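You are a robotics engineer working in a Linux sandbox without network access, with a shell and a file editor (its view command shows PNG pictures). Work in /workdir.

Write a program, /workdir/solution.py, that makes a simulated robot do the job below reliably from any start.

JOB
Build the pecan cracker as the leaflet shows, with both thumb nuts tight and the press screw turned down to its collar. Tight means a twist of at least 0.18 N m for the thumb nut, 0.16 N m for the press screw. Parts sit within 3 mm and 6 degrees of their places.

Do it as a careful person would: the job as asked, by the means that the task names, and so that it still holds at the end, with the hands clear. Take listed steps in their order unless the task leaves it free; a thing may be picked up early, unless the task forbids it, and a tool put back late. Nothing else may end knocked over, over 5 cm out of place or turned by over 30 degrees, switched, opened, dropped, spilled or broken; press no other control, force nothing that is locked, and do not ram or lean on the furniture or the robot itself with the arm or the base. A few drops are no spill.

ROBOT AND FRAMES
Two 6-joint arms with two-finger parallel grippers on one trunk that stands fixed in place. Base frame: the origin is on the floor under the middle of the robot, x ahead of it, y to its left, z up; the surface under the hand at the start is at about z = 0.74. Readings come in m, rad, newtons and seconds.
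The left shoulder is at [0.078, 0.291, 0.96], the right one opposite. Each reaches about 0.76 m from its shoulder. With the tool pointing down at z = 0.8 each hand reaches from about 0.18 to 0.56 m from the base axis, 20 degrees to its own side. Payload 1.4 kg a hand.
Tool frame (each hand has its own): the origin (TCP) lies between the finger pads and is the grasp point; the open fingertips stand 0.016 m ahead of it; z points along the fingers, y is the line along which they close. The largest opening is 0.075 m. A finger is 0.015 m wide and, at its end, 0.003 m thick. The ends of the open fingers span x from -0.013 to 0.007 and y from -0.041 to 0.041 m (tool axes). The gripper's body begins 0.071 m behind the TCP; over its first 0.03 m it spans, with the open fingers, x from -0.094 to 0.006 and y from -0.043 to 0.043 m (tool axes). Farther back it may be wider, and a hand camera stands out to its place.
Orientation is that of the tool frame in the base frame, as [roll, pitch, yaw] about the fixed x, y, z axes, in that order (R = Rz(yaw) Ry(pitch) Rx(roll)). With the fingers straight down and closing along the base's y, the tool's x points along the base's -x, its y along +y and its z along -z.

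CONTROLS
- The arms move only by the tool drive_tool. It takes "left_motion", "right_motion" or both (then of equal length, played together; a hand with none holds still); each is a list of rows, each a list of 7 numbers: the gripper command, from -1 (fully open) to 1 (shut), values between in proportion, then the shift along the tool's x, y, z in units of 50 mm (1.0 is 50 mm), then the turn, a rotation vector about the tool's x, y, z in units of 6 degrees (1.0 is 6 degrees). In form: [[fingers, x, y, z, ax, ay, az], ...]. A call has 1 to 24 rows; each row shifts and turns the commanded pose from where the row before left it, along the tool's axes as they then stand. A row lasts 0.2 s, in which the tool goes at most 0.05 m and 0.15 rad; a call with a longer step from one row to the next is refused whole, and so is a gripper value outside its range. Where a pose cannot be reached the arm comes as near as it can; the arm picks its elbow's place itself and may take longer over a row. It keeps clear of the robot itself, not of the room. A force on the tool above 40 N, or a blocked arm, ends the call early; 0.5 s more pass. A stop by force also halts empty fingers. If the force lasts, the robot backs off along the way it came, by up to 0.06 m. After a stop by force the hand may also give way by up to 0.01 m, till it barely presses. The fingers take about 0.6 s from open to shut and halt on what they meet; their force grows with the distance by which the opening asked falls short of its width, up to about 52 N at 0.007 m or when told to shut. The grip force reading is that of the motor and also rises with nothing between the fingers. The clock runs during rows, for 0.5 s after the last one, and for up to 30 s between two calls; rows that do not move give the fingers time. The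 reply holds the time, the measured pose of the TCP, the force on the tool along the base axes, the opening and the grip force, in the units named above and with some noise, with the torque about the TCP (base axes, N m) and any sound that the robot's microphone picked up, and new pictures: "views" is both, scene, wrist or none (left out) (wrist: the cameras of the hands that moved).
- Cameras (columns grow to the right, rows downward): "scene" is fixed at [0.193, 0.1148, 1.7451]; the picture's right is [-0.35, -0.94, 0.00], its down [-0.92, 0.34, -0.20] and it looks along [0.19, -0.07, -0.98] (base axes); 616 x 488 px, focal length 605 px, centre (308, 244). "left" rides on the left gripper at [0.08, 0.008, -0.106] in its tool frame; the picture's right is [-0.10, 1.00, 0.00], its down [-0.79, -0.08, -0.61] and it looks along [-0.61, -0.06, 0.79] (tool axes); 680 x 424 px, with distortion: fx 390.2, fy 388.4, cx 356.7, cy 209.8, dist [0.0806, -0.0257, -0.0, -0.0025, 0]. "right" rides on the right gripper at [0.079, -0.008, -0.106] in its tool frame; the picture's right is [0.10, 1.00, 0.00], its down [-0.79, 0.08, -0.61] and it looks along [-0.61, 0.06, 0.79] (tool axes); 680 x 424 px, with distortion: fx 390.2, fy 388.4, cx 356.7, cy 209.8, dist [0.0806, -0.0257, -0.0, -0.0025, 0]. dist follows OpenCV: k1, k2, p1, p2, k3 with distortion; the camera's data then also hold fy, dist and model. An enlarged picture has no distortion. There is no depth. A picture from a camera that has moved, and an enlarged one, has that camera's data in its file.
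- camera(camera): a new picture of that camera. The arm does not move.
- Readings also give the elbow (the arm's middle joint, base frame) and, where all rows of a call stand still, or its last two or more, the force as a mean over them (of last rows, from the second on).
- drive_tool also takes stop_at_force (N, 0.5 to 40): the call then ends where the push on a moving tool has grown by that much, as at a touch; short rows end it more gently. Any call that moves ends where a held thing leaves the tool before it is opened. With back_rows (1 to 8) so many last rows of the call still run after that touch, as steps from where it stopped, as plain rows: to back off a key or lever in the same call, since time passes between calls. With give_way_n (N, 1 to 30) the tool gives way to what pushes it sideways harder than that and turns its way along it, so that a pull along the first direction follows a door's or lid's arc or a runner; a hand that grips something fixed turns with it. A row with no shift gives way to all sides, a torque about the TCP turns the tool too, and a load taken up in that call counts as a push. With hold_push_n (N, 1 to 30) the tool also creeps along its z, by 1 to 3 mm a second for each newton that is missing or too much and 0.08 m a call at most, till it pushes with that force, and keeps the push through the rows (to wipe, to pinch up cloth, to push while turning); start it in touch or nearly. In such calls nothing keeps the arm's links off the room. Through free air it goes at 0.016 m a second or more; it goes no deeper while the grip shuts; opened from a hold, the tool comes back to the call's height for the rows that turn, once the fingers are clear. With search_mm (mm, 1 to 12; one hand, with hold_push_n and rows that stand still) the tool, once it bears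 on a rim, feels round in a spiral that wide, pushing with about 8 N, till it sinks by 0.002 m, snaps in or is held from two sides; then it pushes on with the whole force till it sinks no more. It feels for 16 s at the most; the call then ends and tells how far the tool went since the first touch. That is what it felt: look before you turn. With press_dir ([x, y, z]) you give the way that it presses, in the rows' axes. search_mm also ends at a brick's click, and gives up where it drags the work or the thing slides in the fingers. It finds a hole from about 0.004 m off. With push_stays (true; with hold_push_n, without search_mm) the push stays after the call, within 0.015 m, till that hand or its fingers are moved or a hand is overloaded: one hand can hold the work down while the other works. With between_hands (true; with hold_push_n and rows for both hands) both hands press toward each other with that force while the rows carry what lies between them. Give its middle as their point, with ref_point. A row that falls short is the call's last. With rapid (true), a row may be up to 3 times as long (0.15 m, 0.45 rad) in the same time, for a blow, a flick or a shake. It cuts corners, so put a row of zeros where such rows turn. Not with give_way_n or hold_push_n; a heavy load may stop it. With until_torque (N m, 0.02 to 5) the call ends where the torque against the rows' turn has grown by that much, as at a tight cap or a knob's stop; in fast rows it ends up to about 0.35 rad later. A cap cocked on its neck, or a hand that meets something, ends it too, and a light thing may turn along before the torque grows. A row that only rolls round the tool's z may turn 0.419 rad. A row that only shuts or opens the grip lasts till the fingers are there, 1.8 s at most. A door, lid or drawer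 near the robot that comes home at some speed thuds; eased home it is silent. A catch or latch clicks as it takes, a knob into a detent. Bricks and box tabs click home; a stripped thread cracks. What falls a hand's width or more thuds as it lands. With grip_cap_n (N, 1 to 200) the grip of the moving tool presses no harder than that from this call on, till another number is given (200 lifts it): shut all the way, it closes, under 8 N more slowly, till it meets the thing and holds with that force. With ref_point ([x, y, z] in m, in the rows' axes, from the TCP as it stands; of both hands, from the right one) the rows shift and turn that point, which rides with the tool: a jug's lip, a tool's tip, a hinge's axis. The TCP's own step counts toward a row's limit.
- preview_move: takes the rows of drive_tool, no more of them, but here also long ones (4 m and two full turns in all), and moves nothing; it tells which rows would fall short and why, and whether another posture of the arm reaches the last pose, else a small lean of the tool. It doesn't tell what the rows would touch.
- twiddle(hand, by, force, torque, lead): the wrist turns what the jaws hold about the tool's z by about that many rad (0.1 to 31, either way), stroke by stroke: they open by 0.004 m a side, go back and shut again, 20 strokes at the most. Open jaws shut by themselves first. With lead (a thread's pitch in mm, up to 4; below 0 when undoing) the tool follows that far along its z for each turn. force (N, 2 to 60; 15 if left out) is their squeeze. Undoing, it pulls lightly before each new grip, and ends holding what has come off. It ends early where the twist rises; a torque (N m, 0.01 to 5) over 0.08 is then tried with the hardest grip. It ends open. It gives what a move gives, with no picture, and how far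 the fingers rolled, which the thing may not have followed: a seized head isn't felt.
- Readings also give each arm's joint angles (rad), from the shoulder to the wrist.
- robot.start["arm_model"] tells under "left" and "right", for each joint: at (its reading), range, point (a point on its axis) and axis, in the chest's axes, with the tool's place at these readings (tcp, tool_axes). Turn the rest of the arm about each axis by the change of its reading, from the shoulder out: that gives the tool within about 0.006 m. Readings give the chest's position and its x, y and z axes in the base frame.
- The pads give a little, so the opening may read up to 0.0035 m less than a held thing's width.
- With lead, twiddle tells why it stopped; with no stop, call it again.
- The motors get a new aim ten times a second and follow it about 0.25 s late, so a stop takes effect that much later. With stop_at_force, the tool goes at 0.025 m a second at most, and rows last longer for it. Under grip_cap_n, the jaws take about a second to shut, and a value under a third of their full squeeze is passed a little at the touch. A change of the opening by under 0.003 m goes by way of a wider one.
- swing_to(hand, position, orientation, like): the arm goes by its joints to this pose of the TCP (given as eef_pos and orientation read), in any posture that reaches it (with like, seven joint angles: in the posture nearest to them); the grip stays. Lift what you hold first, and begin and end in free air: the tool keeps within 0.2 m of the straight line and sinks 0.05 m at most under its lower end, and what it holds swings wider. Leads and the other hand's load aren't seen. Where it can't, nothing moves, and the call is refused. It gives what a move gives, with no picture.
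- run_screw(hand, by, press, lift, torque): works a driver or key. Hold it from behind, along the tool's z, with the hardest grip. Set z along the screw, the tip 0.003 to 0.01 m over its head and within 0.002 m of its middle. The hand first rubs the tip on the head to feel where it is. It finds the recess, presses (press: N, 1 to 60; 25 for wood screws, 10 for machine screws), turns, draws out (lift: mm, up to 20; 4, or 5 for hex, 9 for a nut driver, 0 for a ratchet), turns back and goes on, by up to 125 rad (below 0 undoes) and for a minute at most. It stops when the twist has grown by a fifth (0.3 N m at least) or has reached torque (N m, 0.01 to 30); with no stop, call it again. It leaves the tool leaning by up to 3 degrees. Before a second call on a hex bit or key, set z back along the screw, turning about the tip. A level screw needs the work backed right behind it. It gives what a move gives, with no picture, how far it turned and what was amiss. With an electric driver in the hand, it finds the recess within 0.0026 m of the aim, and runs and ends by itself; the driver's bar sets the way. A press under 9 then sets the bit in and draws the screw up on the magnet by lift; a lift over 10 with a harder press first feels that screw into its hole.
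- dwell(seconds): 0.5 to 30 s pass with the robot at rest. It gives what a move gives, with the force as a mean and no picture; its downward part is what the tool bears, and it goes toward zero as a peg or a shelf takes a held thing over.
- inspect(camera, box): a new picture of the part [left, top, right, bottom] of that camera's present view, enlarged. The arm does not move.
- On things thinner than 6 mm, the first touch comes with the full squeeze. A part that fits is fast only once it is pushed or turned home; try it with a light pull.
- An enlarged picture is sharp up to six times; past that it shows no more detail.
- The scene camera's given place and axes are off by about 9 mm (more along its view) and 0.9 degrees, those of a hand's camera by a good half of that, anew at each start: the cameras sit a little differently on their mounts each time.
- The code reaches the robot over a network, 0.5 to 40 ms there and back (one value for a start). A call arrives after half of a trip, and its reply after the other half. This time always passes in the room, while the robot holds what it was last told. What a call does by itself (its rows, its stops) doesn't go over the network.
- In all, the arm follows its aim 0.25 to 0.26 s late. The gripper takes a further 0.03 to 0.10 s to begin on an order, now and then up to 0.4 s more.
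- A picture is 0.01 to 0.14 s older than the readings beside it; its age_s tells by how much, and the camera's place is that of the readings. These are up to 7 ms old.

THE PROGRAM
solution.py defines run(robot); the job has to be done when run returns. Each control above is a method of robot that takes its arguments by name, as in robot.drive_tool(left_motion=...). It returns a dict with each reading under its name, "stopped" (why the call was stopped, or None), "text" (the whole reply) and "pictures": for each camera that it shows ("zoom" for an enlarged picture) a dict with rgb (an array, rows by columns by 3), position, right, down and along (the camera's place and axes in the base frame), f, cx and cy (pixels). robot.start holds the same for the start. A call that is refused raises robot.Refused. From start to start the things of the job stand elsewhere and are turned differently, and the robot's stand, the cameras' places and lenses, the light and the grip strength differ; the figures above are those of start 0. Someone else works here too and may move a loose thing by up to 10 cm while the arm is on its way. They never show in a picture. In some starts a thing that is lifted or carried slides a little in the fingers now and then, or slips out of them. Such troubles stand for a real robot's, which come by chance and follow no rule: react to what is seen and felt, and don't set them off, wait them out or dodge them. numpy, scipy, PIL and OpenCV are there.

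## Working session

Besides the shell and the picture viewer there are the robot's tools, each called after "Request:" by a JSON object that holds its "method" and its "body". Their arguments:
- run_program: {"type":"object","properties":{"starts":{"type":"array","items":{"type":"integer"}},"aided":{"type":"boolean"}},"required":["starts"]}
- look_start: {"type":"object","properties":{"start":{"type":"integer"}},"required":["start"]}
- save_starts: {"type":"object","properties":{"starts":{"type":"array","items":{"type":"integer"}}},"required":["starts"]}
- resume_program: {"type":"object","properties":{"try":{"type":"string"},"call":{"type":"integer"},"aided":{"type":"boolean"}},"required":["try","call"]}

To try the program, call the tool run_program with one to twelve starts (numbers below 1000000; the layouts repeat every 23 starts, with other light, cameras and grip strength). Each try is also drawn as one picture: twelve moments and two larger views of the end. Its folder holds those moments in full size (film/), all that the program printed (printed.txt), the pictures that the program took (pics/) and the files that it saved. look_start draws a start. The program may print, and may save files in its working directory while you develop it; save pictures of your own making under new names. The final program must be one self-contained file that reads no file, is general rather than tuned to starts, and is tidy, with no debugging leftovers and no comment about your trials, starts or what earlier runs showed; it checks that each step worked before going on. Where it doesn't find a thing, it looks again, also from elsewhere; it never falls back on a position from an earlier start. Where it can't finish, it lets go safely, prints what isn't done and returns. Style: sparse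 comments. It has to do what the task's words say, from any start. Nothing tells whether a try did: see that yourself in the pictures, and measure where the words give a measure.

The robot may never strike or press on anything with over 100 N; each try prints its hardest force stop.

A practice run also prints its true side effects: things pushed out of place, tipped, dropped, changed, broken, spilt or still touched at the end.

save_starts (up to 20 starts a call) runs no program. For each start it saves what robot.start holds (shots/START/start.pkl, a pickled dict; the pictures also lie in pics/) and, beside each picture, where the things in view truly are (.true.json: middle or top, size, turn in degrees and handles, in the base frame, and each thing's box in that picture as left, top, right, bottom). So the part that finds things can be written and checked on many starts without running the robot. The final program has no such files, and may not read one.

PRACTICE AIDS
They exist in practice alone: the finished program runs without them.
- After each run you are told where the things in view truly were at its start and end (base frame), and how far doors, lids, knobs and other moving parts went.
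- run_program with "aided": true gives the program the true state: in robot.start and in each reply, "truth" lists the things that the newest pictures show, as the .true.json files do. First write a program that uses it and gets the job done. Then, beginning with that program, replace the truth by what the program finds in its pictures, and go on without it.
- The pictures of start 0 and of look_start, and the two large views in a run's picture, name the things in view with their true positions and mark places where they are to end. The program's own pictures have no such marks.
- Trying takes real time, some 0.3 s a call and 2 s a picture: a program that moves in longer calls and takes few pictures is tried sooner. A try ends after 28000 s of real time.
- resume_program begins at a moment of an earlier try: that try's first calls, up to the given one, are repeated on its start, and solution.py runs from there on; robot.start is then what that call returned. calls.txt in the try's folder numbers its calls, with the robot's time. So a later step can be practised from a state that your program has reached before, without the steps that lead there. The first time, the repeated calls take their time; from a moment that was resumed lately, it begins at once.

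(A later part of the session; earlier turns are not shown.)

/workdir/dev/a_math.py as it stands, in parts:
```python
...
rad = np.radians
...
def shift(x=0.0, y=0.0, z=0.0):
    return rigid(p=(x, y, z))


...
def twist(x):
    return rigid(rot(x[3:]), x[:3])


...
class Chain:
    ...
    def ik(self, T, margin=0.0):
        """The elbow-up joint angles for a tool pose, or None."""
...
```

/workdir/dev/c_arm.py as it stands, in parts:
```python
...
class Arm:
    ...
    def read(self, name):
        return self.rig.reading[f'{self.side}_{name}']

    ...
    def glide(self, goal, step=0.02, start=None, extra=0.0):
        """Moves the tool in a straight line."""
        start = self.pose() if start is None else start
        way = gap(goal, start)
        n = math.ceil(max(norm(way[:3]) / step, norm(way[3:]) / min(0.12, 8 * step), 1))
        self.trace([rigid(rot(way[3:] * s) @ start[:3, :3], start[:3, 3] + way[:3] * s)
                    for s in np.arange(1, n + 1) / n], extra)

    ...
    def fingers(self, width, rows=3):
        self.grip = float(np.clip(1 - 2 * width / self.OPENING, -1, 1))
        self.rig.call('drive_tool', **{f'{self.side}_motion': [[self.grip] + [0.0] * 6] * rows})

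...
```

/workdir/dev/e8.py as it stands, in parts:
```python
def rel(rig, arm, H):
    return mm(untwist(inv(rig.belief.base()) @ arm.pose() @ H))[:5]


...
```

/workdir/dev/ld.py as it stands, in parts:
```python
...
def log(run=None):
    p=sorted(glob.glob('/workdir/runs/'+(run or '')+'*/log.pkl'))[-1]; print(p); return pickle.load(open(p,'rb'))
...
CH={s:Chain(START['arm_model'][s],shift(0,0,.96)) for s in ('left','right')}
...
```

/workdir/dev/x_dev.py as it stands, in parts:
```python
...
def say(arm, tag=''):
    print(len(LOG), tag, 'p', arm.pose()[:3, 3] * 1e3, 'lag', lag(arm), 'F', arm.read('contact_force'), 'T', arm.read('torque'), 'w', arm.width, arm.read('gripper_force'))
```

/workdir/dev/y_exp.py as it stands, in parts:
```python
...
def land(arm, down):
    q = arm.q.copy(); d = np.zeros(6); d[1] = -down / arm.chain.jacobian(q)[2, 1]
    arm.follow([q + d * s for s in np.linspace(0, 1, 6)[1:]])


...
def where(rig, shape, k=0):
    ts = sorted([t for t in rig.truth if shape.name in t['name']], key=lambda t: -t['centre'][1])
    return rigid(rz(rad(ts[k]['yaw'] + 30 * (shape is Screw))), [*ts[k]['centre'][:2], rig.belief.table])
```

```bash
cd /workdir/dev; cat c_arm.py
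```

```text
# ---------------------------------------------------------------- what the pictures have told

class Belief:
    """A Kalman filter for the errors of joints and camera mounts, and for the base's place."""
    FIRST = {'left': 0, 'right': 33, 'scene': 66}
    BASE, TABLE = slice(72, 75), 75
    FLEX = rad([0, 3, 1, 7, 7, 0])
    PLAY = rad([0.14, 0.04, 0.0, 0.0, 0.08, 0.06])
    SLACK = rad([0.07, 0.05, 0.05, 0.06, 0.06, 0.05])

    def __init__(self):
        arm = np.r_[[0.006] * 3, rad([0.7] * 3), rad([0.8, 1, 1, 2, 2, 3]), self.SLACK, self.SLACK, self.FLEX / 2,
                    0.002, 0.002, 0.003]
        self.P = np.diag(np.r_[arm, arm, 0.009, 0.009, 0.015, rad([0.9] * 3), 1, 1, 1, 0.002] ** 2)
        self.x = np.zeros(len(self.P))
        self.x[self.TABLE] = 0.74

    def part(self, camera, k, x=None):
        """Block k of a camera's errors: mount, joint offsets, gear play, passing slack, flex, root."""
        first = self.FIRST[camera] + 6 * k
        return (self.x if x is None else x)[first:first + 6]

    @property
    def table(self):
        return self.x[self.TABLE]

    def base(self, x=None):
        x = self.x if x is None else x
        bx, by, yaw = x[self.BASE]
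        return rigid(rz(yaw), (bx, by, x[self.TABLE]))

    def loosen_base(self, by):
        self.P[self.BASE, self.BASE] += np.diag(np.square([by, by, by / 0.08]))

    def fade_slack(self, side, moved):
        first = self.FIRST[side] + 18
        at, keep = slice(first, first + 6), np.exp(-np.abs(moved) / rad(1.0))
        self.x[at] *= keep
        self.P[at] *= keep[:, None]
        self.P[:, at] *= keep
        self.P[at, at] += np.diag((1 - keep ** 2) * self.SLACK ** 2)

    def slopes(self, f, x):
        y = f(x)
        return y, np.stack([(f(x + 1e-6 * e) - y) / 1e-6 for e in np.eye(len(x))], 1)

    def spread(self, f):
        H = self.slopes(f, self.x)[1]
        return H @ self.P @ H.T

    def learn(self, residual, noise, gate=np.inf):
        """Takes in one observation, unless it is too surprising."""
        x = self.x
        for _ in range(3):
            r, H = self.slopes(residual, x)
            r += H @ (self.x - x)
            S = H @ self.P @ H.T + noise
            K = np.linalg.solve(S, H @ self.P).T
            x, before = self.x - K @ r, x
            if np.abs(x - before).max() < 0.003:
                break
        self.surprise = r @ np.linalg.solve(S, r)
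        if self.surprise > gate:
            return False
        A = np.eye(len(x)) - K @ H
        self.x, self.P = x, A @ self.P @ A.T + K @ noise @ K.T
        return True


# ---------------------------------------------------------------- the arms

class Arm:
    """One arm, steered by its true poses. It keeps track of the pose that the robot was told."""
    OPENING = 0.075
    FRICTION = rad([0.42, 1.5, 0.8, 0.65, 0.68, 0.62])
    LEAD = np.array([-FRICTION, FRICTION]) - rad([0, 0.35, 0.1, 0, 0, 0])
    SCATTER = rad([0.12, 0.2, 0.3, 0.23, 0.12, 0.14])
    SUBSETS = [np.flatnonzero([k >> j & 1 for j in range(6)]) for k in range(1, 64)]

    def __init__(self, rig, side):
        self.rig, self.side, self.belief = rig, side, rig.belief
        start = rig.reading
        self.chain = Chain(start['arm_model'][side], rigid(np.array(start['chest axes']).T, start['chest position']))
        self.shoulder = self.chain.points[0, :2]
        self.q, self.flank, self.grip = self.joints(), np.zeros(6), -1.0
        self.aim, self.load = self.chain.fk(self.q), self.levers(self.q)
        self.mount = inv(self.aim) @ View(rig.first_picture(side)).stated
        self.lead = self.LEAD.copy()

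    def read(self, name):
        return self.rig.reading[f'{self.side}_{name}']

    @property
    def width(self):
        return self.read('gripper_width')

    def joints(self):
        """The joint readings, refined by the finer reading of the tool's place."""
        q = np.array(self.read('joint angles'))[Chain.JOINTS]
        T = rigid(Rotation.from_euler('xyz', self.read('orientation')).as_matrix(), self.read('eef_pos'))
        w = 1 / np.array([5e-5] * 3 + [4e-4] * 3)
        A = np.vstack([self.chain.jacobian(q) * w[:, None], np.eye(6) / 6e-4])
        return q + np.linalg.lstsq(A, np.r_[gap(T, self.chain.fk(q)) * w, np.zeros(6)], rcond=None)[0]

    def update(self):
        q = self.joints()
        moved = np.where(np.abs(q - self.q) > rad(0.04), q - self.q, 0)
        self.q, self.flank = q, np.clip(self.flank + moved / rad(0.12), -1, 1)
        self.load = self.levers(q)
        self.belief.fade_slack(self.side, moved)

    def levers(self, q):
        """By how much the hand's weight has a longer lever on each joint than usual."""
        T, axes, points = self.chain.frames(q)
        d = apply(T, [-0.044, 0, -0.12]) - points
        return axes[:, 1] * d[:, 0] - axes[:, 0] * d[:, 1] - [0, 0.4, 0.3, 0.04, 0, 0]

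    def offsets(self, levers, x=None):
        return self.belief.part(self.side, 1, x) + (Belief.FLEX + self.belief.part(self.side, 4, x)) * levers

    def true_joints(self, x=None):
        play, slack = (self.belief.part(self.side, k, x) for k in (2, 3))
        return self.q + self.offsets(self.load, x) - (Belief.PLAY + play) * self.flank + slack

    def pose(self, x=None):
        return shift(*self.belief.part(self.side, 5, x)[:3]) @ self.chain.fk(self.true_joints(x))

    def lens(self, x=None):
        """The camera's pose in the tool's frame."""
        return self.mount @ twist(self.belief.part(self.side, 0, x))

    def camera(self, x=None):
        return self.pose(x) @ self.lens(x)

    def solve(self, T, margin=0.05):
        """The joint readings at which the tool is truly at T, or None."""
        q = self.chain.ik(shift(*-self.belief.part(self.side, 5)[:3]) @ T)
        if q is None:
            return None
        q = q - self.offsets(self.levers(q))
        low, high = self.chain.limits.T
        return q if np.all((q > low + margin) & (q < high - margin)) and q[2] > 0.4 + margin else None

    def send(self, aims, grips=None, **options):
        """Plays joint aims, one row each where the step allows it."""
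        rows, poses, T = [], [], self.aim
        for q, grip in zip(aims, grips or [self.grip] * len(aims)):
            whole = untwist(inv(T) @ self.chain.fk(q))
            n = math.ceil(max(norm(whole[:3]) / 0.049, norm(whole[3:]) / 0.148, 1e-6))
            for k in range(n):
                step = np.r_[rot(-whole[3:] * k / n) @ whole[:3], whole[3:]] / n
                T = T @ twist(step)
                rows.append([float(v) for v in (grip, *step[:3] / 0.05, *step[3:] / rad(6))])
                poses.append(T)
        for i in range(0, len(rows), 24):
            reply = self.rig.call('drive_tool', **{f'{self.side}_motion': rows[i:i + 24]}, **options)
            self.aim, self.grip = poses[i:i + 24][-1], rows[i:i + 24][-1][0]
            if reply['stopped'] or 'out of reach' in reply['text']:
                self.anchor()
                raise Trouble(f"the {self.side} arm did not get there: {reply['stopped'] or 'out of reach'}")

    def anchor(self):
        """Tells the robot a known pose: the one at which the arm stands."""
        self.aim = self.chain.fk(self.q + self.lead.mean(0))
        self.rig.call('swing_to', hand=self.side, position=self.aim[:3, 3].tolist(),
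                      orientation=Rotation.from_matrix(self.aim[:3, :3]).as_euler('xyz').tolist())

    def ahead(self, way):
        """What to add to the joints' aims so that they move in the given ways against friction."""
        return self.lead.mean(0) + way * (self.lead[1] - self.lead[0]) / 2

    def follow(self, path, extra=0.0):
        """Runs along joint positions, leading each joint by its friction."""
        aims, behind, band = [], self.q, rad(0.15)
        for q in path:
            behind = np.clip(behind, q - band, q + band)
            way = (q - behind) / band
            if not aims:
                aims.append(self.q + self.ahead(0.7 * way) + extra)
            aims.append(q + self.ahead(way) + extra)
        self.send(aims + aims[-1:])

    def trace(self, poses, extra=0.0):
        path = [self.solve(T, 0.01) for T in poses]
        if any(q is None for q in path):
            raise Trouble(f'the way is out of reach of the {self.side} arm')
        self.follow(path, extra)

    def glide(self, goal, step=0.02, start=None, extra=0.0):
        """Moves the tool in a straight line."""
        start = self.pose() if start is None else start
        way = gap(goal, start)
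        n = math.ceil(max(norm(way[:3]) / step, norm(way[3:]) / min(0.12, 8 * step), 1))
        self.trace([rigid(rot(way[3:] * s) @ start[:3, :3], start[:3, 3] + way[:3] * s)
                    for s in np.arange(1, n + 1) / n], extra)

    def swing(self, q):
        """Moves by the joints."""
        n = math.ceil(max(np.abs(q - self.q).max() / 0.1, 1))
        self.follow([self.q + (q - self.q) * (1 - math.cos(np.pi * s)) / 2 for s in np.arange(1, n + 4) / (n + 3)])

    def nudge(self, change):
        """A small step of some joints; the aim shakes so that they do not stick."""
        way, q = np.sign(change), self.q
        self.send([q + self.ahead(0.7 * way)] + [q + change + self.ahead(k * way) for k in (1.3, 0.7, 1.3, 0.7, 0.7)])
        short = q + change - self.q
        for j in np.flatnonzero(way):
            self.lead[int(way[j] > 0), j] += 0.4 * np.clip(short[j], -rad(0.5), rad(0.5))
        self.lead = np.clip(self.lead, self.LEAD - 0.45 * self.FRICTION, self.LEAD + 0.45 * self.FRICTION)

    def settle(self, goal, point=(0, 0, 0), slack=(0.0005, 0.001, 0.012, 0.012), tries=8):
        """Brings a point of the tool to its place, within a slack across, in height, in tilt and in turn."""
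        across, height, tilt, turn = slack
        for left in range(tries, -1, -1):
            here = self.pose() @ shift(*point)
            J = self.chain.jacobian(self.true_joints(), here[:3, 3])
            W = np.eye(6)
            W[:2, 2] = -J[:2, 1] / J[2, 1]
            W /= np.array([across, across, height, tilt, tilt, turn])[:, None]
            miss, J = W @ gap(goal @ shift(*point), here), W @ J
            if norm(miss) < 1.2 or not left:
                return norm(miss)
            options = []
            for joints in self.SUBSETS:
                change = np.zeros(6)
                change[joints] = np.linalg.lstsq(J[:, joints], miss, rcond=None)[0]
                scatter = np.sum((J * self.SCATTER)[:, joints] ** 2)
                options.append((np.sum((miss - J @ change) ** 2) + 0.35 * scatter, change))
            change = min(options, key=lambda o: o[0])[1]
            taken_up = (Belief.PLAY + self.belief.part(self.side, 2)) * (np.sign(change) - self.flank)
            self.nudge(np.where(change != 0, change + taken_up, 0))

    def fingers(self, width, rows=3):
        self.grip = float(np.clip(1 - 2 * width / self.OPENING, -1, 1))
        self.rig.call('drive_tool', **{f'{self.side}_motion': [[self.grip] + [0.0] * 6] * rows})

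    def dress(self, picture):
        view, back = View(picture), inv(self.lens())
        view.blockers = [(Fingers(self.width), back)]
        return view

    def view(self):
        return self.dress(self.rig.call('camera', camera=self.side)['pictures'][self.side])

    def zoom(self, view, point, radius):
        """An enlarged picture round a point that is given in the camera's frame."""
        half = np.array([view.w / view.h, 1]) * np.clip(view.f[0] * radius / point[2], view.h / 10, view.h / 2.4)
        middle = np.clip(view.project(point), half, [view.w, view.h] - half)
        corners = [int(v) for v in np.r_[middle - half, middle + half]]
        return self.dress(self.rig.call('inspect', camera=self.side, box=corners)['pictures']['zoom'])

    def learn_fingers(self, views):
        def expected(x=None):
            return views[0].project(apply(inv(self.lens(x)), Fingers.tips(self.width)))
        tips = fingertips(views, expected())
        return tips is not None and self.belief.learn(lambda x: (expected(x) - tips).ravel(), 0.4 * np.eye(4), 25)


class Rig:
    def __init__(self, robot):
        self.robot, self.reading, self.belief = robot, dict(robot.start), Belief()
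        self.arms = {}
        self.arms = {side: Arm(self, side) for side in ('left', 'right')}

    def call(self, name, **arguments):
        reply = getattr(self.robot, name)(**arguments)
        self.reading.update(reply)
        for arm in self.arms.values():
            arm.update()
        return reply

    def first_picture(self, camera):
        return self.robot.start['pictures'].get(camera) or self.call('camera', camera=camera)['pictures'][camera]
```

```bash
cd /workdir/dev; cat x_dev.py y_exp.py e8.py ld.py mk.sh
```

```text
# ---- development helpers
import pickle, time
np.set_printoptions(precision=2, suppress=True, linewidth=200)
LOG = []
_call = Rig.call
def _logged(self, name, **kw):
    reply = _call(self, name, **kw)
    LOG.append(dict(name=name, kw=kw, r={k: v for k, v in self.reading.items() if k not in ('pictures', 'arm_model')}, pics=reply.get('pictures', {}),
                    x=self.belief.x.copy(), arms={s: dict(q=a.q.copy(), flank=a.flank.copy(), aim=a.aim.copy(), mount=a.mount, cam=a.camera(), pose=a.pose(), lead=a.lead.copy()) for s, a in self.arms.items()}))
    return reply
Rig.call = _logged
def save():
    pickle.dump(LOG, open('log.pkl', 'wb'))
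def truth(rig, name, k=0):
    ts = [t for t in rig.reading['truth'] if t['name'] == name]
    return ts[k] if len(ts) > k else None
def tpose(t, h):
    return rigid(rz(rad(t['yaw'])), np.array(t['centre']) - [0, 0, h / 2])
def mm(v):
    v = np.asarray(v)
    return np.r_[v[:3] * 1e3, np.degrees(v[3:])]
def lag(arm):
    return np.degrees(arm.chain.ik(arm.aim) - arm.q)
def say(arm, tag=''):
    print(len(LOG), tag, 'p', arm.pose()[:3, 3] * 1e3, 'lag', lag(arm), 'F', arm.read('contact_force'), 'T', arm.read('torque'), 'w', arm.width, arm.read('gripper_force'))

I4 = np.eye(4)
def sight(rig, arm, blockers=(), view=None, quiet=False):
    b = rig.belief; shapes = [(Base, I4)]
    view = view or arm.view()
    M = inv(arm.camera()) @ b.base()
    C = b.spread(lambda x: untwist(inv(M) @ inv(arm.camera(x)) @ b.base(x)))
    sd = np.sqrt(np.diag(C))
    reaches = (4, 3, 2, 2)
    bl = [(s, inv(arm.camera()) @ T) for s, T in blockers]
    if sd[:3].max() > 0.002:
        M, _ = slide(view, M, shapes, 50, bl)
        reaches = (10, 6, 4, 3, 2, 2)
    fit = Fit(view, M, shapes, [.01, .01, .01, .05, .05, .05] if len(reaches) > 4 else 4 * sd, reaches, bl)
    e = mm(untwist(inv(inv(arm.camera()) @ b.base()) @ fit.M))
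    ok = False
    if fit.score > 0.6:
        noise = np.linalg.inv(fit.info + np.eye(6) * 100) + np.diag([1e-4] * 3 + [5e-4] * 3) ** 2
        ok = b.learn(lambda x: untwist(inv(fit.M) @ inv(arm.camera(x)) @ b.base(x)), noise, 60)
    if not quiet or not ok: print(len(LOG), 'sight', arm.side, round(fit.score, 2), fit.seen, e, ok, round(getattr(b, 'surprise', 0), 1))
    return view


def looking(arm, point, R, distance, ray=(0, -0.25, 1)):
    L = arm.lens()
    return rigid(R, point - R @ apply(L, np.array(ray) / norm(ray) * distance))


def bearing(arm, p):
    return math.atan2(*(np.array(p[:2]) - arm.shoulder)[::-1])


def calibrate(rig, arm):
    B = rig.belief.base()[:3, 3]
    az = bearing(arm, B); views = []
    for turn, pitch, side, d in ((0, .15, 0, .30), (-.6, .1, .15, .30), (-1.2, 0, -.2, .30), (-.4, -.1, -.2, .30), (.5, .25, .2, .29), (1.2, 0, .15, .30), (.6, -.1, -.1, .29), (.1, .3, 0, .33)):
        for more in (0, .1, .2, .3, .4, .5):
            T = looking(arm, B + [0, 0, .04], rz(az) @ rot([0, -more, 0]) @ hand_axes(turn, pitch, side), d)
            T[2, 3] = max(T[2, 3], .895)
            q = arm.solve(T)
            if q is not None: break
        else:
            print('skip', T[:3, 3]); continue
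        arm.swing(q)
        views.append(sight(rig, arm, quiet=True))
        if len(views) == 4: print('tips', arm.learn_fingers(views), rig.belief.surprise)
    b = rig.belief
    print('mount', mm(b.part(arm.side, 0)), 'off', np.degrees(b.part(arm.side, 1)), 'play', np.degrees(b.part(arm.side, 2) + b.PLAY), 'root', b.part(arm.side, 5)[:3] * 1e3, 'base', b.x[b.BASE] * [1e3, 1e3, 57.3], b.table * 1e3)


def park(arm):
    s = 1 if arm.side == 'left' else -1
    travel(arm, rigid(hand_axes(s * .8), [.22, s * .47, .95]))


def raised(arm, T, z):
    az = bearing(arm, T[:3, 3])
    for more in np.arange(0, 1, .05):
        U = rigid(rz(az) @ rot([0, -more, 0]) @ rz(-az) @ T[:3, :3], [T[0, 3], T[1, 3], max(z, T[2, 3])])
        if arm.solve(U) is not None: return U
    raise Trouble('no way up')


def travel(arm, goal, z=.92):
    if arm.pose()[2, 3] < z - .005: arm.glide(raised(arm, arm.pose(), z))
    arm.swing(arm.solve(raised(arm, goal, z)))
    if goal[2, 3] < z: arm.glide(goal)


def measure(arm, shape, M, spread, span=0, view=None, blockers=()):
    view, S = view or arm.view(), [(shape, I4)]; prior = M
    if span:
        M, sc = slide(view, M, S, span)
        prior = rigid(prior[:3, :3], M[:3, 3])
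    spread = np.array(spread)
    if not shape.period: spread[5] = .001
    fit = Fit(view, prior, S, spread, (8, 6, 4, 3, 2), blockers); s1 = fit.score
    z = arm.zoom(view, apply(fit.M, [0, 0, shape.height / 2]), max(shape.radius * 1.5, shape.height * .62))
    n = 5 if shape is Nut else 1; turns = [rigid(rz(k * np.pi / 12 / n)) for k in range(n)]
    fit = max((Fit(z, fit.M @ t, S, spread, (12, 8, 5, 3, 3), blockers, prior @ t) for t in turns), key=lambda f: f.score)
    LOG[-1]['fit'] = (shape.name, fit.M); fit.s1 = s1
    return fit


def locate(rig, arm, shape, guess, span=40):
    cam = arm.camera()
    fit = measure(arm, shape, inv(cam) @ guess, [.01, .01, .004, .006, .006, .2], span)
    T = cam @ fit.M
    print(len(LOG), shape.name, np.array([fit.s1, fit.score]), T[:3, 3] * 1e3, round(np.degrees(yaw_of(T)), 1), np.degrees(T[:2, 2]))
    return rigid(rz(yaw_of(T)), T[:3, 3])


def in_hand(arm, shape, H, span=0):
    L = arm.lens()
    fit = measure(arm, shape, inv(L) @ H, [.003, .003, .003, .04, .04, .1], span)
    H2 = L @ fit.M
    print(len(LOG), 'held', np.array([fit.s1, fit.score]), 'H', H2[:3, 3] * 1e3, 'change', mm(gap(H2, H)), arm.width, arm.read('gripper_force'))
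    return H2


TIP = {Cup: .011, Bridge: .0175, Nut: .004, Screw: .058}
def grasp_pose(shape, W, R):
    low = max((R @ [x, 0, .007])[2] * -1 for x in (-.007, .0065))
    return rigid(R, W[:3, 3] + [0, 0, TIP[shape] + low] - R @ [0, 0, .009])


def pick(rig, arm, shape, W, R):
    arm.fingers(.065 if shape is Screw else .048, 1)
    travel(arm, shift(z=.035) @ grasp_pose(shape, W, R))
    W = locate(rig, arm, shape, W)
    Gp = grasp_pose(shape, W, R)
    arm.glide(shift(z=.004) @ Gp, .008)
    W = locate(rig, arm, shape, W, 0)
    Gp = grasp_pose(shape, W, R); n = len(LOG)
    r = arm.settle(Gp, slack=(.0007, .0007, .008, .03)); print('settled', len(LOG) - n, round(r, 2), mm(gap(arm.pose(), Gp)))
    H = inv(arm.pose()) @ W
    arm.fingers(0, 5); say(arm, 'shut')
    H = in_hand(arm, shape, inv(arm.pose()) @ W)
    arm.glide(shift(z=.03) @ arm.pose(), .006)
    return in_hand(arm, shape, H)


def hover(arm, goal, height):
    J = arm.chain.jacobian(arm.true_joints(), goal[:3, 3])[:, 1]
    v = J * height / J[2]
    return rigid(rot(v[3:]) @ goal[:3, :3], goal[:3, 3] + v[:3])


def align(rig, arm, shape, H, target, blockers=(), height=.004, turn=.03):
    """target(): pose of the part at first touch"""
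    for k in range(5):
        sight(rig, arm, [*blockers, (shape, arm.pose() @ H)])
        Gp = hover(arm, target() @ inv(H), height); n = len(LOG)
        r = arm.settle(Gp, H[:3, 3], (.0004, .0012, .008, turn))
        print('  align', len(LOG) - n, round(r, 2), mm(gap(arm.pose() @ H, Gp @ H)))
        if len(LOG) == n: break


def land(arm, down):
    q = arm.q.copy(); d = np.zeros(6); d[1] = -down / arm.chain.jacobian(q)[2, 1]
    arm.follow([q + d * s for s in np.linspace(0, 1, 6)[1:]])


def begin(robot, sides):
    rig = Rig(robot); b = rig.belief
    for a in rig.arms.values():
        a.anchor(); park(a)
    rig.call('camera', camera='scene')
    t = truth(rig, 'cracker base'); rig.truth = rig.reading['truth']
    b.x[b.BASE] = t['centre'][0], t['centre'][1], rad(t['yaw']); b.P[b.BASE, b.BASE] = np.diag([3e-4, 3e-4, .005]) ** 2
    for s in sides:
        calibrate(rig, rig.arms[s])
        if s != sides[-1]: park(rig.arms[s])
    return rig


def where(rig, shape, k=0):
    ts = sorted([t for t in rig.truth if shape.name in t['name']], key=lambda t: -t['centre'][1])
    return rigid(rz(rad(ts[k]['yaw'] + 30 * (shape is Screw))), [*ts[k]['centre'][:2], rig.belief.table])

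def rel(rig, arm, H):
    return mm(untwist(inv(rig.belief.base()) @ arm.pose() @ H))[:5]


def run(robot):
    try:
        rig = begin(robot, ['right', 'left']); L, R = rig.arms['left'], rig.arms['right']; b = rig.belief
        arm = L; yaw = b.x[b.BASE][2]; az = bearing(arm, b.base()[:3, 3])
        head = az + wrap(yaw + np.pi / 2 - az, np.pi)
        def turned(T):
            return T @ rigid(rz(yaw_of(rigid(hand_axes(head)) @ H) - yaw))
        def touch(arm):
            B = b.base(); h = bearing(arm, B[:3, 3]); h += wrap(yaw + np.pi / 2 - h, np.pi)
            T = rigid(hand_axes(h), B[:3, 3] + rz(h) @ [-.11, 0, .026]); Ht = shift(z=.016)
            travel(arm, shift(z=.04) @ T); sight(rig, arm); arm.glide(T, .005); sight(rig, arm); print('above', rel(rig, arm, Ht))
            for k in range(2):
                land(arm, .014); print('touch', rel(rig, arm, Ht)); say(arm)
            sight(rig, arm); print('seen', rel(rig, arm, Ht))
        W = where(rig, Bridge); az = bearing(arm, W[:3, 3]); h0 = az + wrap(yaw_of(W) + np.pi / 2 - az, np.pi)
        H = pick(rig, arm, Bridge, W, hand_axes(h0))
        flip = round(wrap(yaw_of(rigid(hand_axes(head)) @ H) - yaw) / np.pi) * np.pi
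        target = lambda: b.base() @ rigid(rz(flip), [0, 0, .1165])
        fixed = []
        travel(arm, shift(z=.02) @ target() @ inv(H)); H = in_hand(arm, Bridge, H); sight(rig, arm, fixed + [(Bridge, arm.pose() @ H)])
        arm.glide(shift(z=.006) @ target() @ inv(H), .004)
        align(rig, arm, Bridge, H, target, fixed, turn=.006)
        land(arm, .008); print('landed', rel(rig, arm, H)); say(arm)
        arm.glide(shift(z=-.028) @ target() @ inv(H), .003); print('down', rel(rig, arm, H)); say(arm)
        arm.glide(shift(z=-.034) @ target() @ inv(H), .003); print('down', rel(rig, arm, H)); say(arm)
        in_hand(arm, Bridge, H)
        arm.fingers(.045, 4); arm.glide(shift(z=.03) @ arm.pose(), .01); fixed.append((Bridge, b.base() @ shift(z=.0905))); sight(rig, arm, fixed); print(truth(rig, 'cracker bridge'))
        park(arm)

        arm = R; W = where(rig, Nut, 0); H = pick(rig, arm, Nut, W, hand_axes(bearing(arm, W[:3, 3]) + 1.1))
        sx = min((-1, 1), key=lambda s: norm(apply(b.base(), [s * .06, 0, 0])[:2] - arm.shoulder))
        head = bearing(arm, apply(b.base(), [sx * .06, 0, 0])) + 1.2
        target = lambda: turned(b.base() @ shift(sx * .06, 0, .117))
        travel(arm, shift(z=.025) @ target() @ inv(H)); H = in_hand(arm, Nut, H); sight(rig, arm, fixed + [(Nut, arm.pose() @ H)])
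        arm.glide(shift(z=.006) @ target() @ inv(H), .004)
        align(rig, arm, Nut, H, target, fixed)
        for k in range(3):
            land(arm, .009); print('landed', rel(rig, arm, H)); say(arm)
        in_hand(arm, Nut, H); sight(rig, arm, fixed + [(Nut, arm.pose() @ H)]); print(rel(rig, arm, H))
        pickle.dump(dict(x=b.x, P=b.P, H=H, sx=sx, arms={s: dict(aim=a.aim, lead=a.lead, flank=a.flank, grip=a.grip, mount=a.mount) for s, a in rig.arms.items()}), open('state.pkl', 'wb'))
    finally:
        save()
for n in ('a_math','b_view','c_arm','dbg'): exec(open('/workdir/dev/'+n+'.py').read())
from plot import *
def mm(v):
    v = np.asarray(v); return np.r_[v[:3] * 1e3, np.degrees(v[3:])]
def log(run=None):
    p=sorted(glob.glob('/workdir/runs/'+(run or '')+'*/log.pkl'))[-1]; print(p); return pickle.load(open(p,'rb'))
START=pickle.load(open('/workdir/shots/0/start.pkl','rb'))
CH={s:Chain(START['arm_model'][s],shift(0,0,.96)) for s in ('left','right')}
np.set_printoptions(precision=2, suppress=True, linewidth=200)
#!/bin/bash
cd /workdir/dev; cat "$@" > ../solution.py
```

```bash
cd /workdir/dev; cat > t22.py <<'E'
exec(open('ld.py').read())
L=log('012')
for i,e in enumerate(L):
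    if e['name']=='drive_tool':
        s='left' if 'left_motion' in e['kw'] else 'right'
        rows=e['kw'][s+'_motion']
        if len(rows)==6 and i>0:
            T=e['arms'][s]['aim']; qs=[]
            for r in rows:
                T=T@twist(np.r_[np.array(r[1:4])*.05,np.array(r[4:])*rad(6)]); qs.append(CH[s].ik(T))
            q0=L[i-1]['arms'][s]['q']; q1=e['arms'][s]['q']
            if any(q is None for q in qs): continue
            d=np.degrees
            hi=d(qs[1]-q0); lo=d(qs[2]-q0)
            print(i,s[0],'peak',hi,'end',lo,'moved',d(q1-q0),'peaklag',hi-d(q1-q0))
E
python3 t22.py | cut -c1-220 | head -70
```

```text
/workdir/runs/012_start3/log.pkl
46 l peak [-0.03  2.4  -0.12 -1.2   0.   -0.  ] end [-0.03  1.5  -0.12 -0.81  0.   -0.  ] moved [ 0.11  0.78 -0.07 -0.32  0.07 -0.  ] peaklag [-0.14  1.62 -0.04 -0.87 -0.07 -0.  ]
59 l peak [-0.58  0.04  1.16 -1.38 -0.19 -0.4 ] end [-0.19  0.59  1.73 -2.07 -0.66 -0.61] moved [ 0.01  0.25  2.93 -3.3  -0.   -0.07] peaklag [-0.59 -0.21 -1.76  1.92 -0.18 -0.33]
61 l peak [ 0.93 -2.5  -0.18 -1.28 -1.27 -0.98] end [ 0.68 -1.59 -0.18 -0.89 -0.86 -0.61] moved [ 0.44 -0.14  0.15 -0.81  0.01 -0.17] peaklag [ 0.49 -2.35 -0.33 -0.48 -1.27 -0.81]
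62 l peak [-0.02 -2.49 -0.18  1.15 -1.28  0.01] end [-0.02 -1.57 -0.18  0.79 -0.82  0.01] moved [-0.08 -0.    0.    0.46 -0.04 -0.01] peaklag [ 0.06 -2.48 -0.18  0.69 -1.24  0.03]
63 l peak [-0.02 -2.57 -0.18 -0.9  -1.3   0.01] end [-0.02 -1.64 -0.18 -0.57 -0.82  0.01] moved [-0.15 -0.02 -0.01 -0.39 -0.01  0.05] peaklag [ 0.13 -2.55 -0.17 -0.51 -1.29 -0.04]
64 l peak [-0.02 -0.4  -0.18  0.1  -1.34 -1.04] end [-0.02 -0.4  -0.18  0.1  -0.84 -0.67] moved [ 0.01  0.06  0.    0.01 -0.05 -0.35] peaklag [-0.03 -0.46 -0.18  0.09 -1.29 -0.69]
65 l peak [-0.02 -2.68 -0.18  0.1  -0.15  1.06] end [-0.02 -1.73 -0.18  0.1  -0.15  0.7 ] moved [ 0.01 -0.06 -0.    0.04  0.09  0.37] peaklag [-0.03 -2.62 -0.18  0.06 -0.24  0.69]
66 l peak [-0.02 -2.7  -0.18  0.1  -0.15  0.01] end [-0.02 -1.73 -0.18  0.1  -0.15  0.01] moved [ 0.07 -0.02 -0.    0.02  0.   -0.03] peaklag [-0.09 -2.68 -0.18  0.08 -0.15  0.04]
67 l peak [-0.02 -0.46 -0.18  0.1  -0.15  0.79] end [-0.02 -0.46 -0.18  0.1  -0.15  0.44] moved [-0.02  0.01  0.07 -0.07  0.   -0.01] peaklag [-0.01 -0.47 -0.24  0.17 -0.16  0.8 ]
68 l peak [-0.02 -2.78 -0.18  0.1  -1.38  0.02] end [-0.02 -1.8  -0.18  0.1  -0.88  0.02] moved [ 0.04 -0.06  0.03 -0.03 -0.12 -0.06] peaklag [-0.06 -2.72 -0.21  0.13 -1.26  0.07]
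70 l peak [-0.02 -2.8  -0.18  0.1  -0.15  0.92] end [-0.02 -1.8  -0.18  0.1  -0.15  0.57] moved [-0.08 -0.04  0.06 -0.04 -0.01  0.22] peaklag [ 0.06 -2.76 -0.24  0.14 -0.14  0.71]
71 l peak [-0.02 -2.84 -0.18  0.1  -0.15  0.  ] end [-0.02 -1.82 -0.18  0.1  -0.15  0.  ] moved [-0.07 -0.02  0.01  0.01  0.01 -0.05] peaklag [ 0.05 -2.82 -0.19  0.09 -0.16  0.05]
72 l peak [-0.02 -0.53 -0.18  0.1  -1.38  0.  ] end [-0.02 -0.53 -0.18  0.1  -0.88  0.  ] moved [ 0.1   0.08 -0.05  0.08  0.   -0.01] peaklag [-0.12 -0.61 -0.12  0.02 -1.39  0.02]
73 l peak [-0.02 -2.93 -0.18  0.1  -1.37  0.  ] end [-0.02 -1.9  -0.18  0.1  -0.87  0.  ] moved [-0.01 -0.09  0.06 -0.02 -0.   -0.01] peaklag [-0.01 -2.84 -0.24  0.12 -1.37  0.01]
74 l peak [-0.02 -0.54 -0.18  0.1  -1.4   0.  ] end [-0.02 -0.54 -0.18  0.1  -0.9   0.  ] moved [ 0.06  0.06 -0.03  0.01  0.01 -0.04] peaklag [-0.08 -0.6  -0.15  0.09 -1.4   0.04]
75 l peak [-0.02 -2.95 -0.18  0.1  -1.4   0.  ] end [-0.02 -1.91 -0.18  0.1  -0.9   0.  ] moved [-0.07 -0.07  0.03 -0.   -0.01  0.03] peaklag [ 0.05 -2.88 -0.21  0.1  -1.39 -0.03]
76 l peak [-0.02 -0.56 -0.18  0.1  -1.37  0.86] end [-0.02 -0.56 -0.18  0.1  -0.87  0.52] moved [ 0.07  0.06 -0.01  0.02  0.01  0.26] peaklag [-0.1  -0.62 -0.17  0.08 -1.38  0.6 ]
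77 l peak [-0.02 -3.   -0.18  0.1  -1.37 -0.94] end [-0.02 -1.95 -0.18  0.1  -0.87 -0.61] moved [-0.   -0.11  0.69 -0.31 -0.04 -0.07] peaklag [-0.02 -2.89 -0.86  0.41 -1.33 -0.87]
79 l peak [-0.02 -3.31 -0.18 -0.94 -0.15 -0.05] end [-0.02 -2.25 -0.18 -0.62 -0.15 -0.05] moved [ 0.01 -0.5   0.14 -0.5   0.05  0.03] peaklag [-0.03 -2.81 -0.32 -0.44 -0.2  -0.08]
81 l peak [-0.02 -0.56 -0.17  0.13 -0.15 -1.08] end [-0.02 -0.56 -0.17  0.13 -0.15 -0.74] moved [-0.05  0.11 -0.08  0.04  0.02 -0.32] peaklag [ 0.03 -0.67 -0.1   0.09 -0.17 -0.76]
82 l peak [-0.02 -0.56 -0.17  0.13 -0.15 -0.8 ] end [-0.02 -0.56 -0.17  0.13 -0.15 -0.46] moved [-0.02 -0.03  0.07 -0.04  0.   -0.01] peaklag [-0.   -0.53 -0.25  0.17 -0.15 -0.79]
83 l peak [-0.02 -0.56 -0.18  0.13 -1.35 -0.05] end [-0.02 -0.56 -0.18  0.13 -0.85 -0.05] moved [ 0.03 -0.    0.02  0.01 -0.08  0.02] peaklag [-0.05 -0.56 -0.19  0.12 -1.27 -0.07]
84 l peak [-0.02 -0.56 -0.18  0.13 -0.15  0.81] end [-0.02 -0.56 -0.18  0.13 -0.15  0.47] moved [ 0.03  0.02 -0.01  0.04  0.1   0.06] peaklag [-0.05 -0.58 -0.16  0.09 -0.25  0.74]
85 l peak [-0.02 -0.56 -0.18  0.13 -0.15  0.83] end [-0.02 -0.56 -0.18  0.13 -0.15  0.48] moved [-0.07  0.02  0.02 -0.01 -0.05  0.2 ] peaklag [ 0.05 -0.58 -0.2   0.14 -0.1   0.62]
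86 l peak [-0.02 -0.56 -0.17  0.13  1.09 -0.05] end [-0.02 -0.56 -0.17  0.13  0.59 -0.05] moved [ 0.11 -0.04  0.07 -0.04  0.64 -0.03] peaklag [-0.13 -0.52 -0.24  0.17  0.45 -0.02]
87 l peak [-0.02 -0.56 -0.18  0.13 -1.77 -0.05] end [-0.02 -0.56 -0.18  0.13 -1.32 -0.05] moved [ 0.02 -0.03  0.43 -0.01 -0.13 -0.  ] peaklag [-0.04 -0.53 -0.61  0.14 -1.64 -0.05]
88 l peak [-0.02 -0.56 -1.66  0.13 -1.61 -0.05] end [-0.02 -0.56 -1.18  0.13 -1.16 -0.05] moved [ 0.02  0.03 -0.05  0.   -0.33  0.01] peaklag [-0.04 -0.59 -1.62  0.13 -1.28 -0.07]
90 l peak [-0.02 -0.56 -1.86  0.13 -1.42 -0.05] end [-0.02 -0.56 -1.33  0.13 -0.98 -0.05] moved [ 0.01  0.01 -0.05  0.01 -0.08  0.01] peaklag [-0.03 -0.57 -1.8   0.12 -1.34 -0.07]
91 l peak [-0.02 -0.56 -2.    0.13 -1.32 -0.05] end [-0.02 -0.56 -1.42  0.13 -0.87 -0.05] moved [-0.05 -0.02 -0.2  -0.01 -0.03  0.02] peaklag [ 0.03 -0.54 -1.8   0.14 -1.29 -0.08]
92 l peak [-0.02 -3.03 -0.36  0.13 -0.25  0.98] end [-0.02 -1.98 -0.36  0.13 -0.25  0.64] moved [-0.01 -0.12  0.07 -0.05  0.04  0.31] peaklag [-0.01 -2.91 -0.43  0.18 -0.29  0.66]
93 l peak [-0.02 -0.58 -0.35 -0.71 -1.35 -1.22] end [-0.02 -0.58 -0.35 -0.41 -0.91 -0.88] moved [ 0.    0.07 -0.04  0.04 -0.04 -0.32] peaklag [-0.02 -0.65 -0.32 -0.75 -1.31 -0.9 ]
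94 l peak [-0.02 -0.58 -0.35 -0.82 -1.31 -0.96] end [-0.02 -0.58 -0.35 -0.49 -0.86 -0.61] moved [ 0.02  0.    0.03 -0.65 -0.01 -0.08] peaklag [-0.04 -0.58 -0.39 -0.16 -1.29 -0.88]
95 l peak [-0.02 -3.03 -0.36  1.27 -0.25 -0.09] end [-0.02 -1.97 -0.36  0.99 -0.25 -0.09] moved [ 0.02 -0.31  0.15  0.26  0.08  0.11] peaklag [-0.04 -2.72 -0.51  1.   -0.33 -0.2 ]
96 l peak [-0.02 -0.55 -0.35  0.21 -0.25 -1.19] end [-0.02 -0.55 -0.35  0.21 -0.25 -0.84] moved [-0.    0.07 -0.05 -0.02 -0.02 -0.41] peaklag [-0.02 -0.62 -0.3   0.22 -0.22 -0.78]
97 l peak [-0.02 -0.55 -0.36  1.06 -0.25  1.07] end [-0.02 -0.55 -0.36  0.75 -0.25  0.73] moved [-0.02  0.01  0.    0.06 -0.05  0.4 ] peaklag [-0.01 -0.55 -0.36  1.   -0.2   0.67]
```

```bash
cd /workdir/dev; python3 - <<'E'
s=open('c_arm.py').read()
old=s[s.index("        short = q + change - self.q\n"):s.index("    def settle")]
new='''        moved = (self.q - q) * way
        more = 0.6 * (np.abs(change) - moved) + 0.12 * self.FRICTION * (moved < rad(0.1)) * (moved < np.abs(change) / 2)
        for j in np.flatnonzero(way):
            self.lead[int(way[j] > 0), j] += way[j] * np.clip(more[j], -rad(0.4), rad(0.5))
        self.lead = np.clip(self.lead, self.LEAD - self.FRICTION, self.LEAD + self.FRICTION)

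'''
s=s.replace(old,new)
open('c_arm.py','w').write(s)
s=open('e8.py').read()
old=s[s.index("        arm.glide(shift(z=-.028)"):s.index("        arm.fingers(.045, 4)")]
s=s.replace(old,"        land(arm, .006); print('landed', rel(rig, arm, H)); say(arm)\n")
s=s.replace("where(rig, Nut, 0)","where(rig, Nut, 1)")
open('e8.py','w').write(s)
E
./mk.sh a_math.py b_view.py c_arm.py x_dev.py y_exp.py e8.py
```

```text
(no output)
```

Request:
{"method": "run_program", "body": {"starts": [3], "aided": true}}

```text
start 3: the program ran to its end; ended at 290 s after 185 calls; force stops 0; side effects: cracker nut is still touched; picture: runs/013_start3/film.png
truly, at the start (base frame, m): cracker base middle [0.376, -0.011, 0.798], turned -49.0 degrees; anvil cup middle [0.201, 0.083, 0.753], turned 128.0 degrees; cracker bridge middle [0.443, 0.168, 0.752], turned -139.0 degrees; thumb nut middle [0.526, -0.187, 0.748], turned -115.0 degrees; thumb nut middle [0.205, -0.056, 0.748], turned 88.0 degrees; press screw middle [0.217, -0.194, 0.777], turned 120.0 degrees; oak block middle [0.405, -0.24, 0.76], turned -90.0 degrees; cracker leaflet middle [0.639, 0.132, 0.873], turned -87.0 degrees
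truly, at the end (base frame, m): cracker base middle [0.376, -0.011, 0.798], turned -49.0 degrees; anvil cup middle [0.201, 0.083, 0.753], turned 128.0 degrees; cracker bridge middle [0.376, -0.01, 0.859], turned -49.0 degrees; thumb nut middle [0.417, -0.056, 0.871], turned -91.0 degrees; thumb nut middle [0.205, -0.056, 0.748], turned 88.0 degrees; press screw middle [0.217, -0.194, 0.777], turned 120.0 degrees; oak block middle [0.405, -0.24, 0.76], turned -90.0 degrees; cracker leaflet middle [0.639, 0.132, 0.873], turned -87.0 degrees; whole pecan middle [0.668, -0.229, 0.755], turned -4.0 degrees; whole pecan middle [0.689, -0.231, 0.754], turned 2.0 degrees; berry sprig middle [0.488, 0.656, 0.786], turned -90.0 degrees; whole pecan middle [0.674, -0.28, 0.754], turned 177.0 degrees; whole pecan middle [0.712, -0.231, 0.754], turned 3.0 degrees; square dish middle [0.705, -0.255, 0.754], turned -90.0 degrees; whole pecan middle [0.698, -0.281, 0.754], turned 177.0 degrees; whole pecan middle [0.735, -0.229, 0.754], turned -3.0 degrees
7  -0.07] F [-3.4, 2.9, -0.6] T [0.04, 0.01, 0.0] w 0.0283 52.8
landed [ -0.57  -0.06 107.07  -0.67   1.32]
106  p [376.26 -10.8  881.28] lag [-0.    1.38  0.49 -0.4  -0.55  0.06] F [-7.9, 5.5, 0.8] T [-0.17, -0.29, 0.03] w 0.0283 52.9
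109 sight left 0.84 149 [ 0.23 -0.47  0.   -0.2   0.01  0.02] True 1.3
{'name': 'cracker bridge', 'centre': [0.376, -0.01, 0.859], 'size': [0.154, 0.03, 0.024], 'yaw': -49.0, 'tilt': 3, 'foot_top_z': [0.846, 0.872]}
117 thumb nut [0.77 0.78] [ 523.22 -188.49  738.18] -98.9 [-0.15  0.14]
120 thumb nut [0.7  0.72] [ 523.72 -188.8   737.63] -99.1 [ 0.09 -0.02]
settled 1 1.13 [-0.53  0.26 -0.57 -0.06 -0.07  0.73]
122 shut p [ 522.91 -188.4   756.93] lag [ 0.06 -0.28  0.21 -0.36  0.02 -0.22] F [-3.8, -0.3, 0.0] T [-0.03, -0.04, -0.05] w 0.0264 52.7
124 held [0.73 0.74] H [-0.62 -0.09 18.91] change [-0.82  0.77 -0.39  0.51 -0.15  0.41] 0.0264 52.7
127 held [0.79 0.95] H [-1.31  0.16 19.99] change [-0.68  0.25  1.08 -0.57 -0.03 -0.22] 0.0264 53.5
132 held [0.76 0.88] H [-0.64  0.22 19.21] change [ 0.67  0.07 -0.78 -0.36  0.49 -0.12] 0.0264 52.7
133 sight right 0.89 96 [ 0.01 -1.64 -0.23 -0.08 -0.08  0.06] True 4.9
135 sight right 1.0 80 [-0.2   0.98  0.05 -0.04 -0.05 -0.03] True 2.5
  align 8 2.07 [ 0.25  0.46  1.46 -0.51  0.39  1.2 ]
144 sight right 0.99 82 [-0.85  0.   -0.56 -0.04 -0.04  0.02] True 2.3
  align 8 2.01 [ 0.36  0.22  1.32 -0.57  0.5   0.06]
153 sight right 1.0 83 [-0.53  0.27 -0.6  -0.03 -0.05  0.06] True 1.7
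  align 8 2.07 [ 0.26  0.37  1.54 -0.45  0.57  0.06]
162 sight right 0.99 83 [-0.46 -0.13 -0.4  -0.   -0.03  0.05] True 1.3
  align 8 2.08 [ 0.29  0.41  1.53 -0.54  0.49 -0.09]
171 sight right 0.98 83 [-0.4  -0.   -0.39 -0.01 -0.06  0.05] True 1.0
  align 8 2.13 [ 0.42  0.45  1.43 -0.49  0.53 -0.6 ]
landed [ 60.36   1.46 121.53  -0.25  -0.13]
180  p [416.8  -56.54 880.89] lag [ 0.06  2.97 -0.18 -0.32  0.05  0.15] F [-2.0, -1.4, 6.8] T [0.06, 0.11, 0.0] w 0.0264 52.9
landed [ 60.15   1.43 121.38  -0.29  -0.15]
181  p [416.65 -56.39 880.74] lag [-0.01  3.08 -0.13 -0.4   0.08  0.06] F [-7.0, -3.3, 5.3] T [0.12, 0.04, 0.01] w 0.0264 52.7
landed [ 60.12   1.53 121.37  -0.32  -0.18]
182  p [416.71 -56.29 880.73] lag [ 0.01  3.06 -0.06 -0.43  0.02  0.03] F [-7.6, -5.3, 5.9] T [0.11, 0.07, 0.01] w 0.0264 53.5
184 held [0.8  0.79] H [-0.64  0.4  18.99] change [  0.     0.18  -0.22  -0.65  -0.67 -15.26] 0.0264 53.5
185 sight right 1.0 87 [-0.66 -0.34 -1.36 -0.05 -0.    0.08] True 4.3
[ 60.35   1.7  121.9   -0.24  -0.18]
```

```bash
cd /workdir; head -c 4500 runs/013_start3/printed.txt; ls runs/013_start3/pics | tail -12
```

```text
tips True 0.9232715756016877
mount [ 1.66  6.44  2.88  0.24 -0.04  0.32] off [-0.25  0.09  0.03  0.96  0.21  0.98] play [0.17 0.06 0.01 0.06 0.07 0.07] root [ 1.06  0.18 -0.55] base [375.98 -11.   -49.07] 740.24444228314
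tips True 2.101927759758108
mount [ -2.76  -0.13 -11.06   0.25   0.08  -0.05] off [ 0.4  -0.52  0.1  -1.5  -0.1  -2.04] play [0.12 0.05 0.01 0.04 0.05 0.06] root [-5.75  1.62 -1.94] base [376.11 -11.06 -49.33] 740.9222132447463
43 bridge [1.   0.97] [444.46 167.67 739.34] -139.1 [ 0.03 -0.09]
46 bridge [0.97 0.94] [445.31 166.55 739.42] -139.2 [-0.02 -0.14]
settled 1 0.82 [-0.21 -0.04  0.27  0.1   0.22  0.24]
48 shut p [445.25 166.29 773.22] lag [-0.16  0.77 -0.17 -0.42  0.44  0.32] F [-4.5, 1.7, 1.1] T [-0.12, 0.05, -0.04] w 0.0283 52.7
50 held [0.95 0.96] H [ 0.28 -0.11 33.76] change [ 0.22 -0.35 -0.04 -0.21  0.55 -0.  ] 0.0283 52.7
53 held [0.95 0.91] H [ 0.39 -0.09 33.7 ] change [ 0.11  0.01 -0.06  0.03  0.23  0.02] 0.0283 52.8
58 held [0.94 0.9 ] H [ 0.33 -0.09 33.76] change [-0.06  0.    0.06 -0.16  0.07 -0.07] 0.0283 52.8
59 sight left 0.96 272 [-0.61 -1.93 -0.15 -0.26  0.18 -0.26] True 7.6
61 sight left 0.98 209 [ 0.46 -0.08 -0.1  -0.12  0.04 -0.03] True 2.0
  align 8 2.14 [ 0.44  0.43 -0.56 -0.24  0.55 -0.06]
70 sight left 0.99 203 [-0.1   0.83 -0.33 -0.04  0.11  0.13] True 3.9
  align 8 1.33 [ 0.13  0.29 -0.34 -0.16  0.46 -0.02]
79 sight left 1.0 205 [ 0.03 -0.28  0.03 -0.1   0.06  0.01] True 0.6
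  align 8 1.52 [ 0.09 -0.05 -0.14 -0.37  0.57  0.01]
88 sight left 0.99 201 [ 0.14  0.63 -0.02 -0.05  0.03  0.05] True 2.6
  align 8 1.75 [ 0.32  0.45 -0.29 -0.11  0.44  0.12]
97 sight left 0.99 206 [-0.11 -0.13  0.09 -0.07  0.05  0.  ] True 0.7
  align 7 1.18 [ 0.08 -0.1  -0.13 -0.2   0.46 -0.02]
landed [ -1.07  -0.16 109.15  -0.58   1.02]
105  p [375.71 -10.39 883.36] lag [-0.04  0.75 -0.04  0.01 -0.7  -0.07] F [-3.4, 2.9, -0.6] T [0.04, 0.01, 0.0] w 0.0283 52.8
landed [ -0.57  -0.06 107.07  -0.67   1.32]
106  p [376.26 -10.8  881.28] lag [-0.    1.38  0.49 -0.4  -0.55  0.06] F [-7.9, 5.5, 0.8] T [-0.17, -0.29, 0.03] w 0.0283 52.9
109 sight left 0.84 149 [ 0.23 -0.47  0.   -0.2   0.01  0.02] True 1.3
{'name': 'cracker bridge', 'centre': [0.376, -0.01, 0.859], 'size': [0.154, 0.03, 0.024], 'yaw': -49.0, 'tilt': 3, 'foot_top_z': [0.846, 0.872]}
117 thumb nut [0.77 0.78] [ 523.22 -188.49  738.18] -98.9 [-0.15  0.14]
120 thumb nut [0.7  0.72] [ 523.72 -188.8   737.63] -99.1 [ 0.09 -0.02]
settled 1 1.13 [-0.53  0.26 -0.57 -0.06 -0.07  0.73]
122 shut p [ 522.91 -188.4   756.93] lag [ 0.06 -0.28  0.21 -0.36  0.02 -0.22] F [-3.8, -0.3, 0.0] T [-0.03, -0.04, -0.05] w 0.0264 52.7
124 held [0.73 0.74] H [-0.62 -0.09 18.91] change [-0.82  0.77 -0.39  0.51 -0.15  0.41] 0.0264 52.7
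127 held [0.79 0.95] H [-1.31  0.16 19.99] change [-0.68  0.25  1.08 -0.57 -0.03 -0.22] 0.0264 53.5
132 held [0.76 0.88] H [-0.64  0.22 19.21] change [ 0.67  0.07 -0.78 -0.36  0.49 -0.12] 0.0264 52.7
133 sight right 0.89 96 [ 0.01 -1.64 -0.23 -0.08 -0.08  0.06] True 4.9
135 sight right 1.0 80 [-0.2   0.98  0.05 -0.04 -0.05 -0.03] True 2.5
  align 8 2.07 [ 0.25  0.46  1.46 -0.51  0.39  1.2 ]
144 sight right 0.99 82 [-0.85  0.   -0.56 -0.04 -0.04  0.02] True 2.3
  align 8 2.01 [ 0.36  0.22  1.32 -0.57  0.5   0.06]
153 sight right 1.0 83 [-0.53  0.27 -0.6  -0.03 -0.05  0.06] True 1.7
  align 8 2.07 [ 0.26  0.37  1.54 -0.45  0.57  0.06]
162 sight right 0.99 83 [-0.46 -0.13 -0.4  -0.   -0.03  0.05] True 1.3
  align 8 2.08 [ 0.29  0.41  1.53 -0.54  0.49 -0.09]
171 sight right 0.98 83 [-0.4  -0.   -0.39 -0.01 -0.06  0.05] True 1.0
  align 8 2.13 [ 0.42  0.45  1.43 -0.49  0.53 -0.6 ]
landed [ 60.36   1.46 121.53  -0.25  -0.13]
180  p [416.8  -56.54 880.89] lag [ 0.06  2.97 -0.18 -0.32  0.05  0.15] F [-2.0, -1.4, 6.8] T [0.06, 0.11, 0.0] w 0.0264 52.9
landed [ 60.15   1.43 121.38  -0.29  -0.15]
181  p [416.65 -56.39 880.74] lag [-0.01  3.08 -0.13 -0.4   0.08  0.06] F [-7.0, -3.3, 5.3] T [0.12, 0.04, 0.01] w 0.0264 52.7
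landed [ 60.12   1.53 121.37  -0.32  -0.18]
182  p [416.71 -56.29 880.73] lag [ 0.01  3.06 -0.06 -0.43  0.02  0.03] F [-7.6, -5.3, 5.9] T [0.11, 0.07, 0.01] w 0.0264 53.5
184 held [0.8  0.79] H [-0.64  0.4  18.99] change [  0.     0.18  -0.22  -0.65  -0.67 -15.26] 0.0264 53.5
185 sight right 1.0 87 [-0.66 -0.34 -1.36 -0.05 -0.    0.08] True 4.3
[ 60.35   1.7  121.9   -0.24  -0.18]
181_right.json
181_right.png
191_right.json
191_right.png
201_right.json
201_right.png
215_right.json
215_right.png
216_zoom.json
216_zoom.png
217_right.json
217_right.png
```

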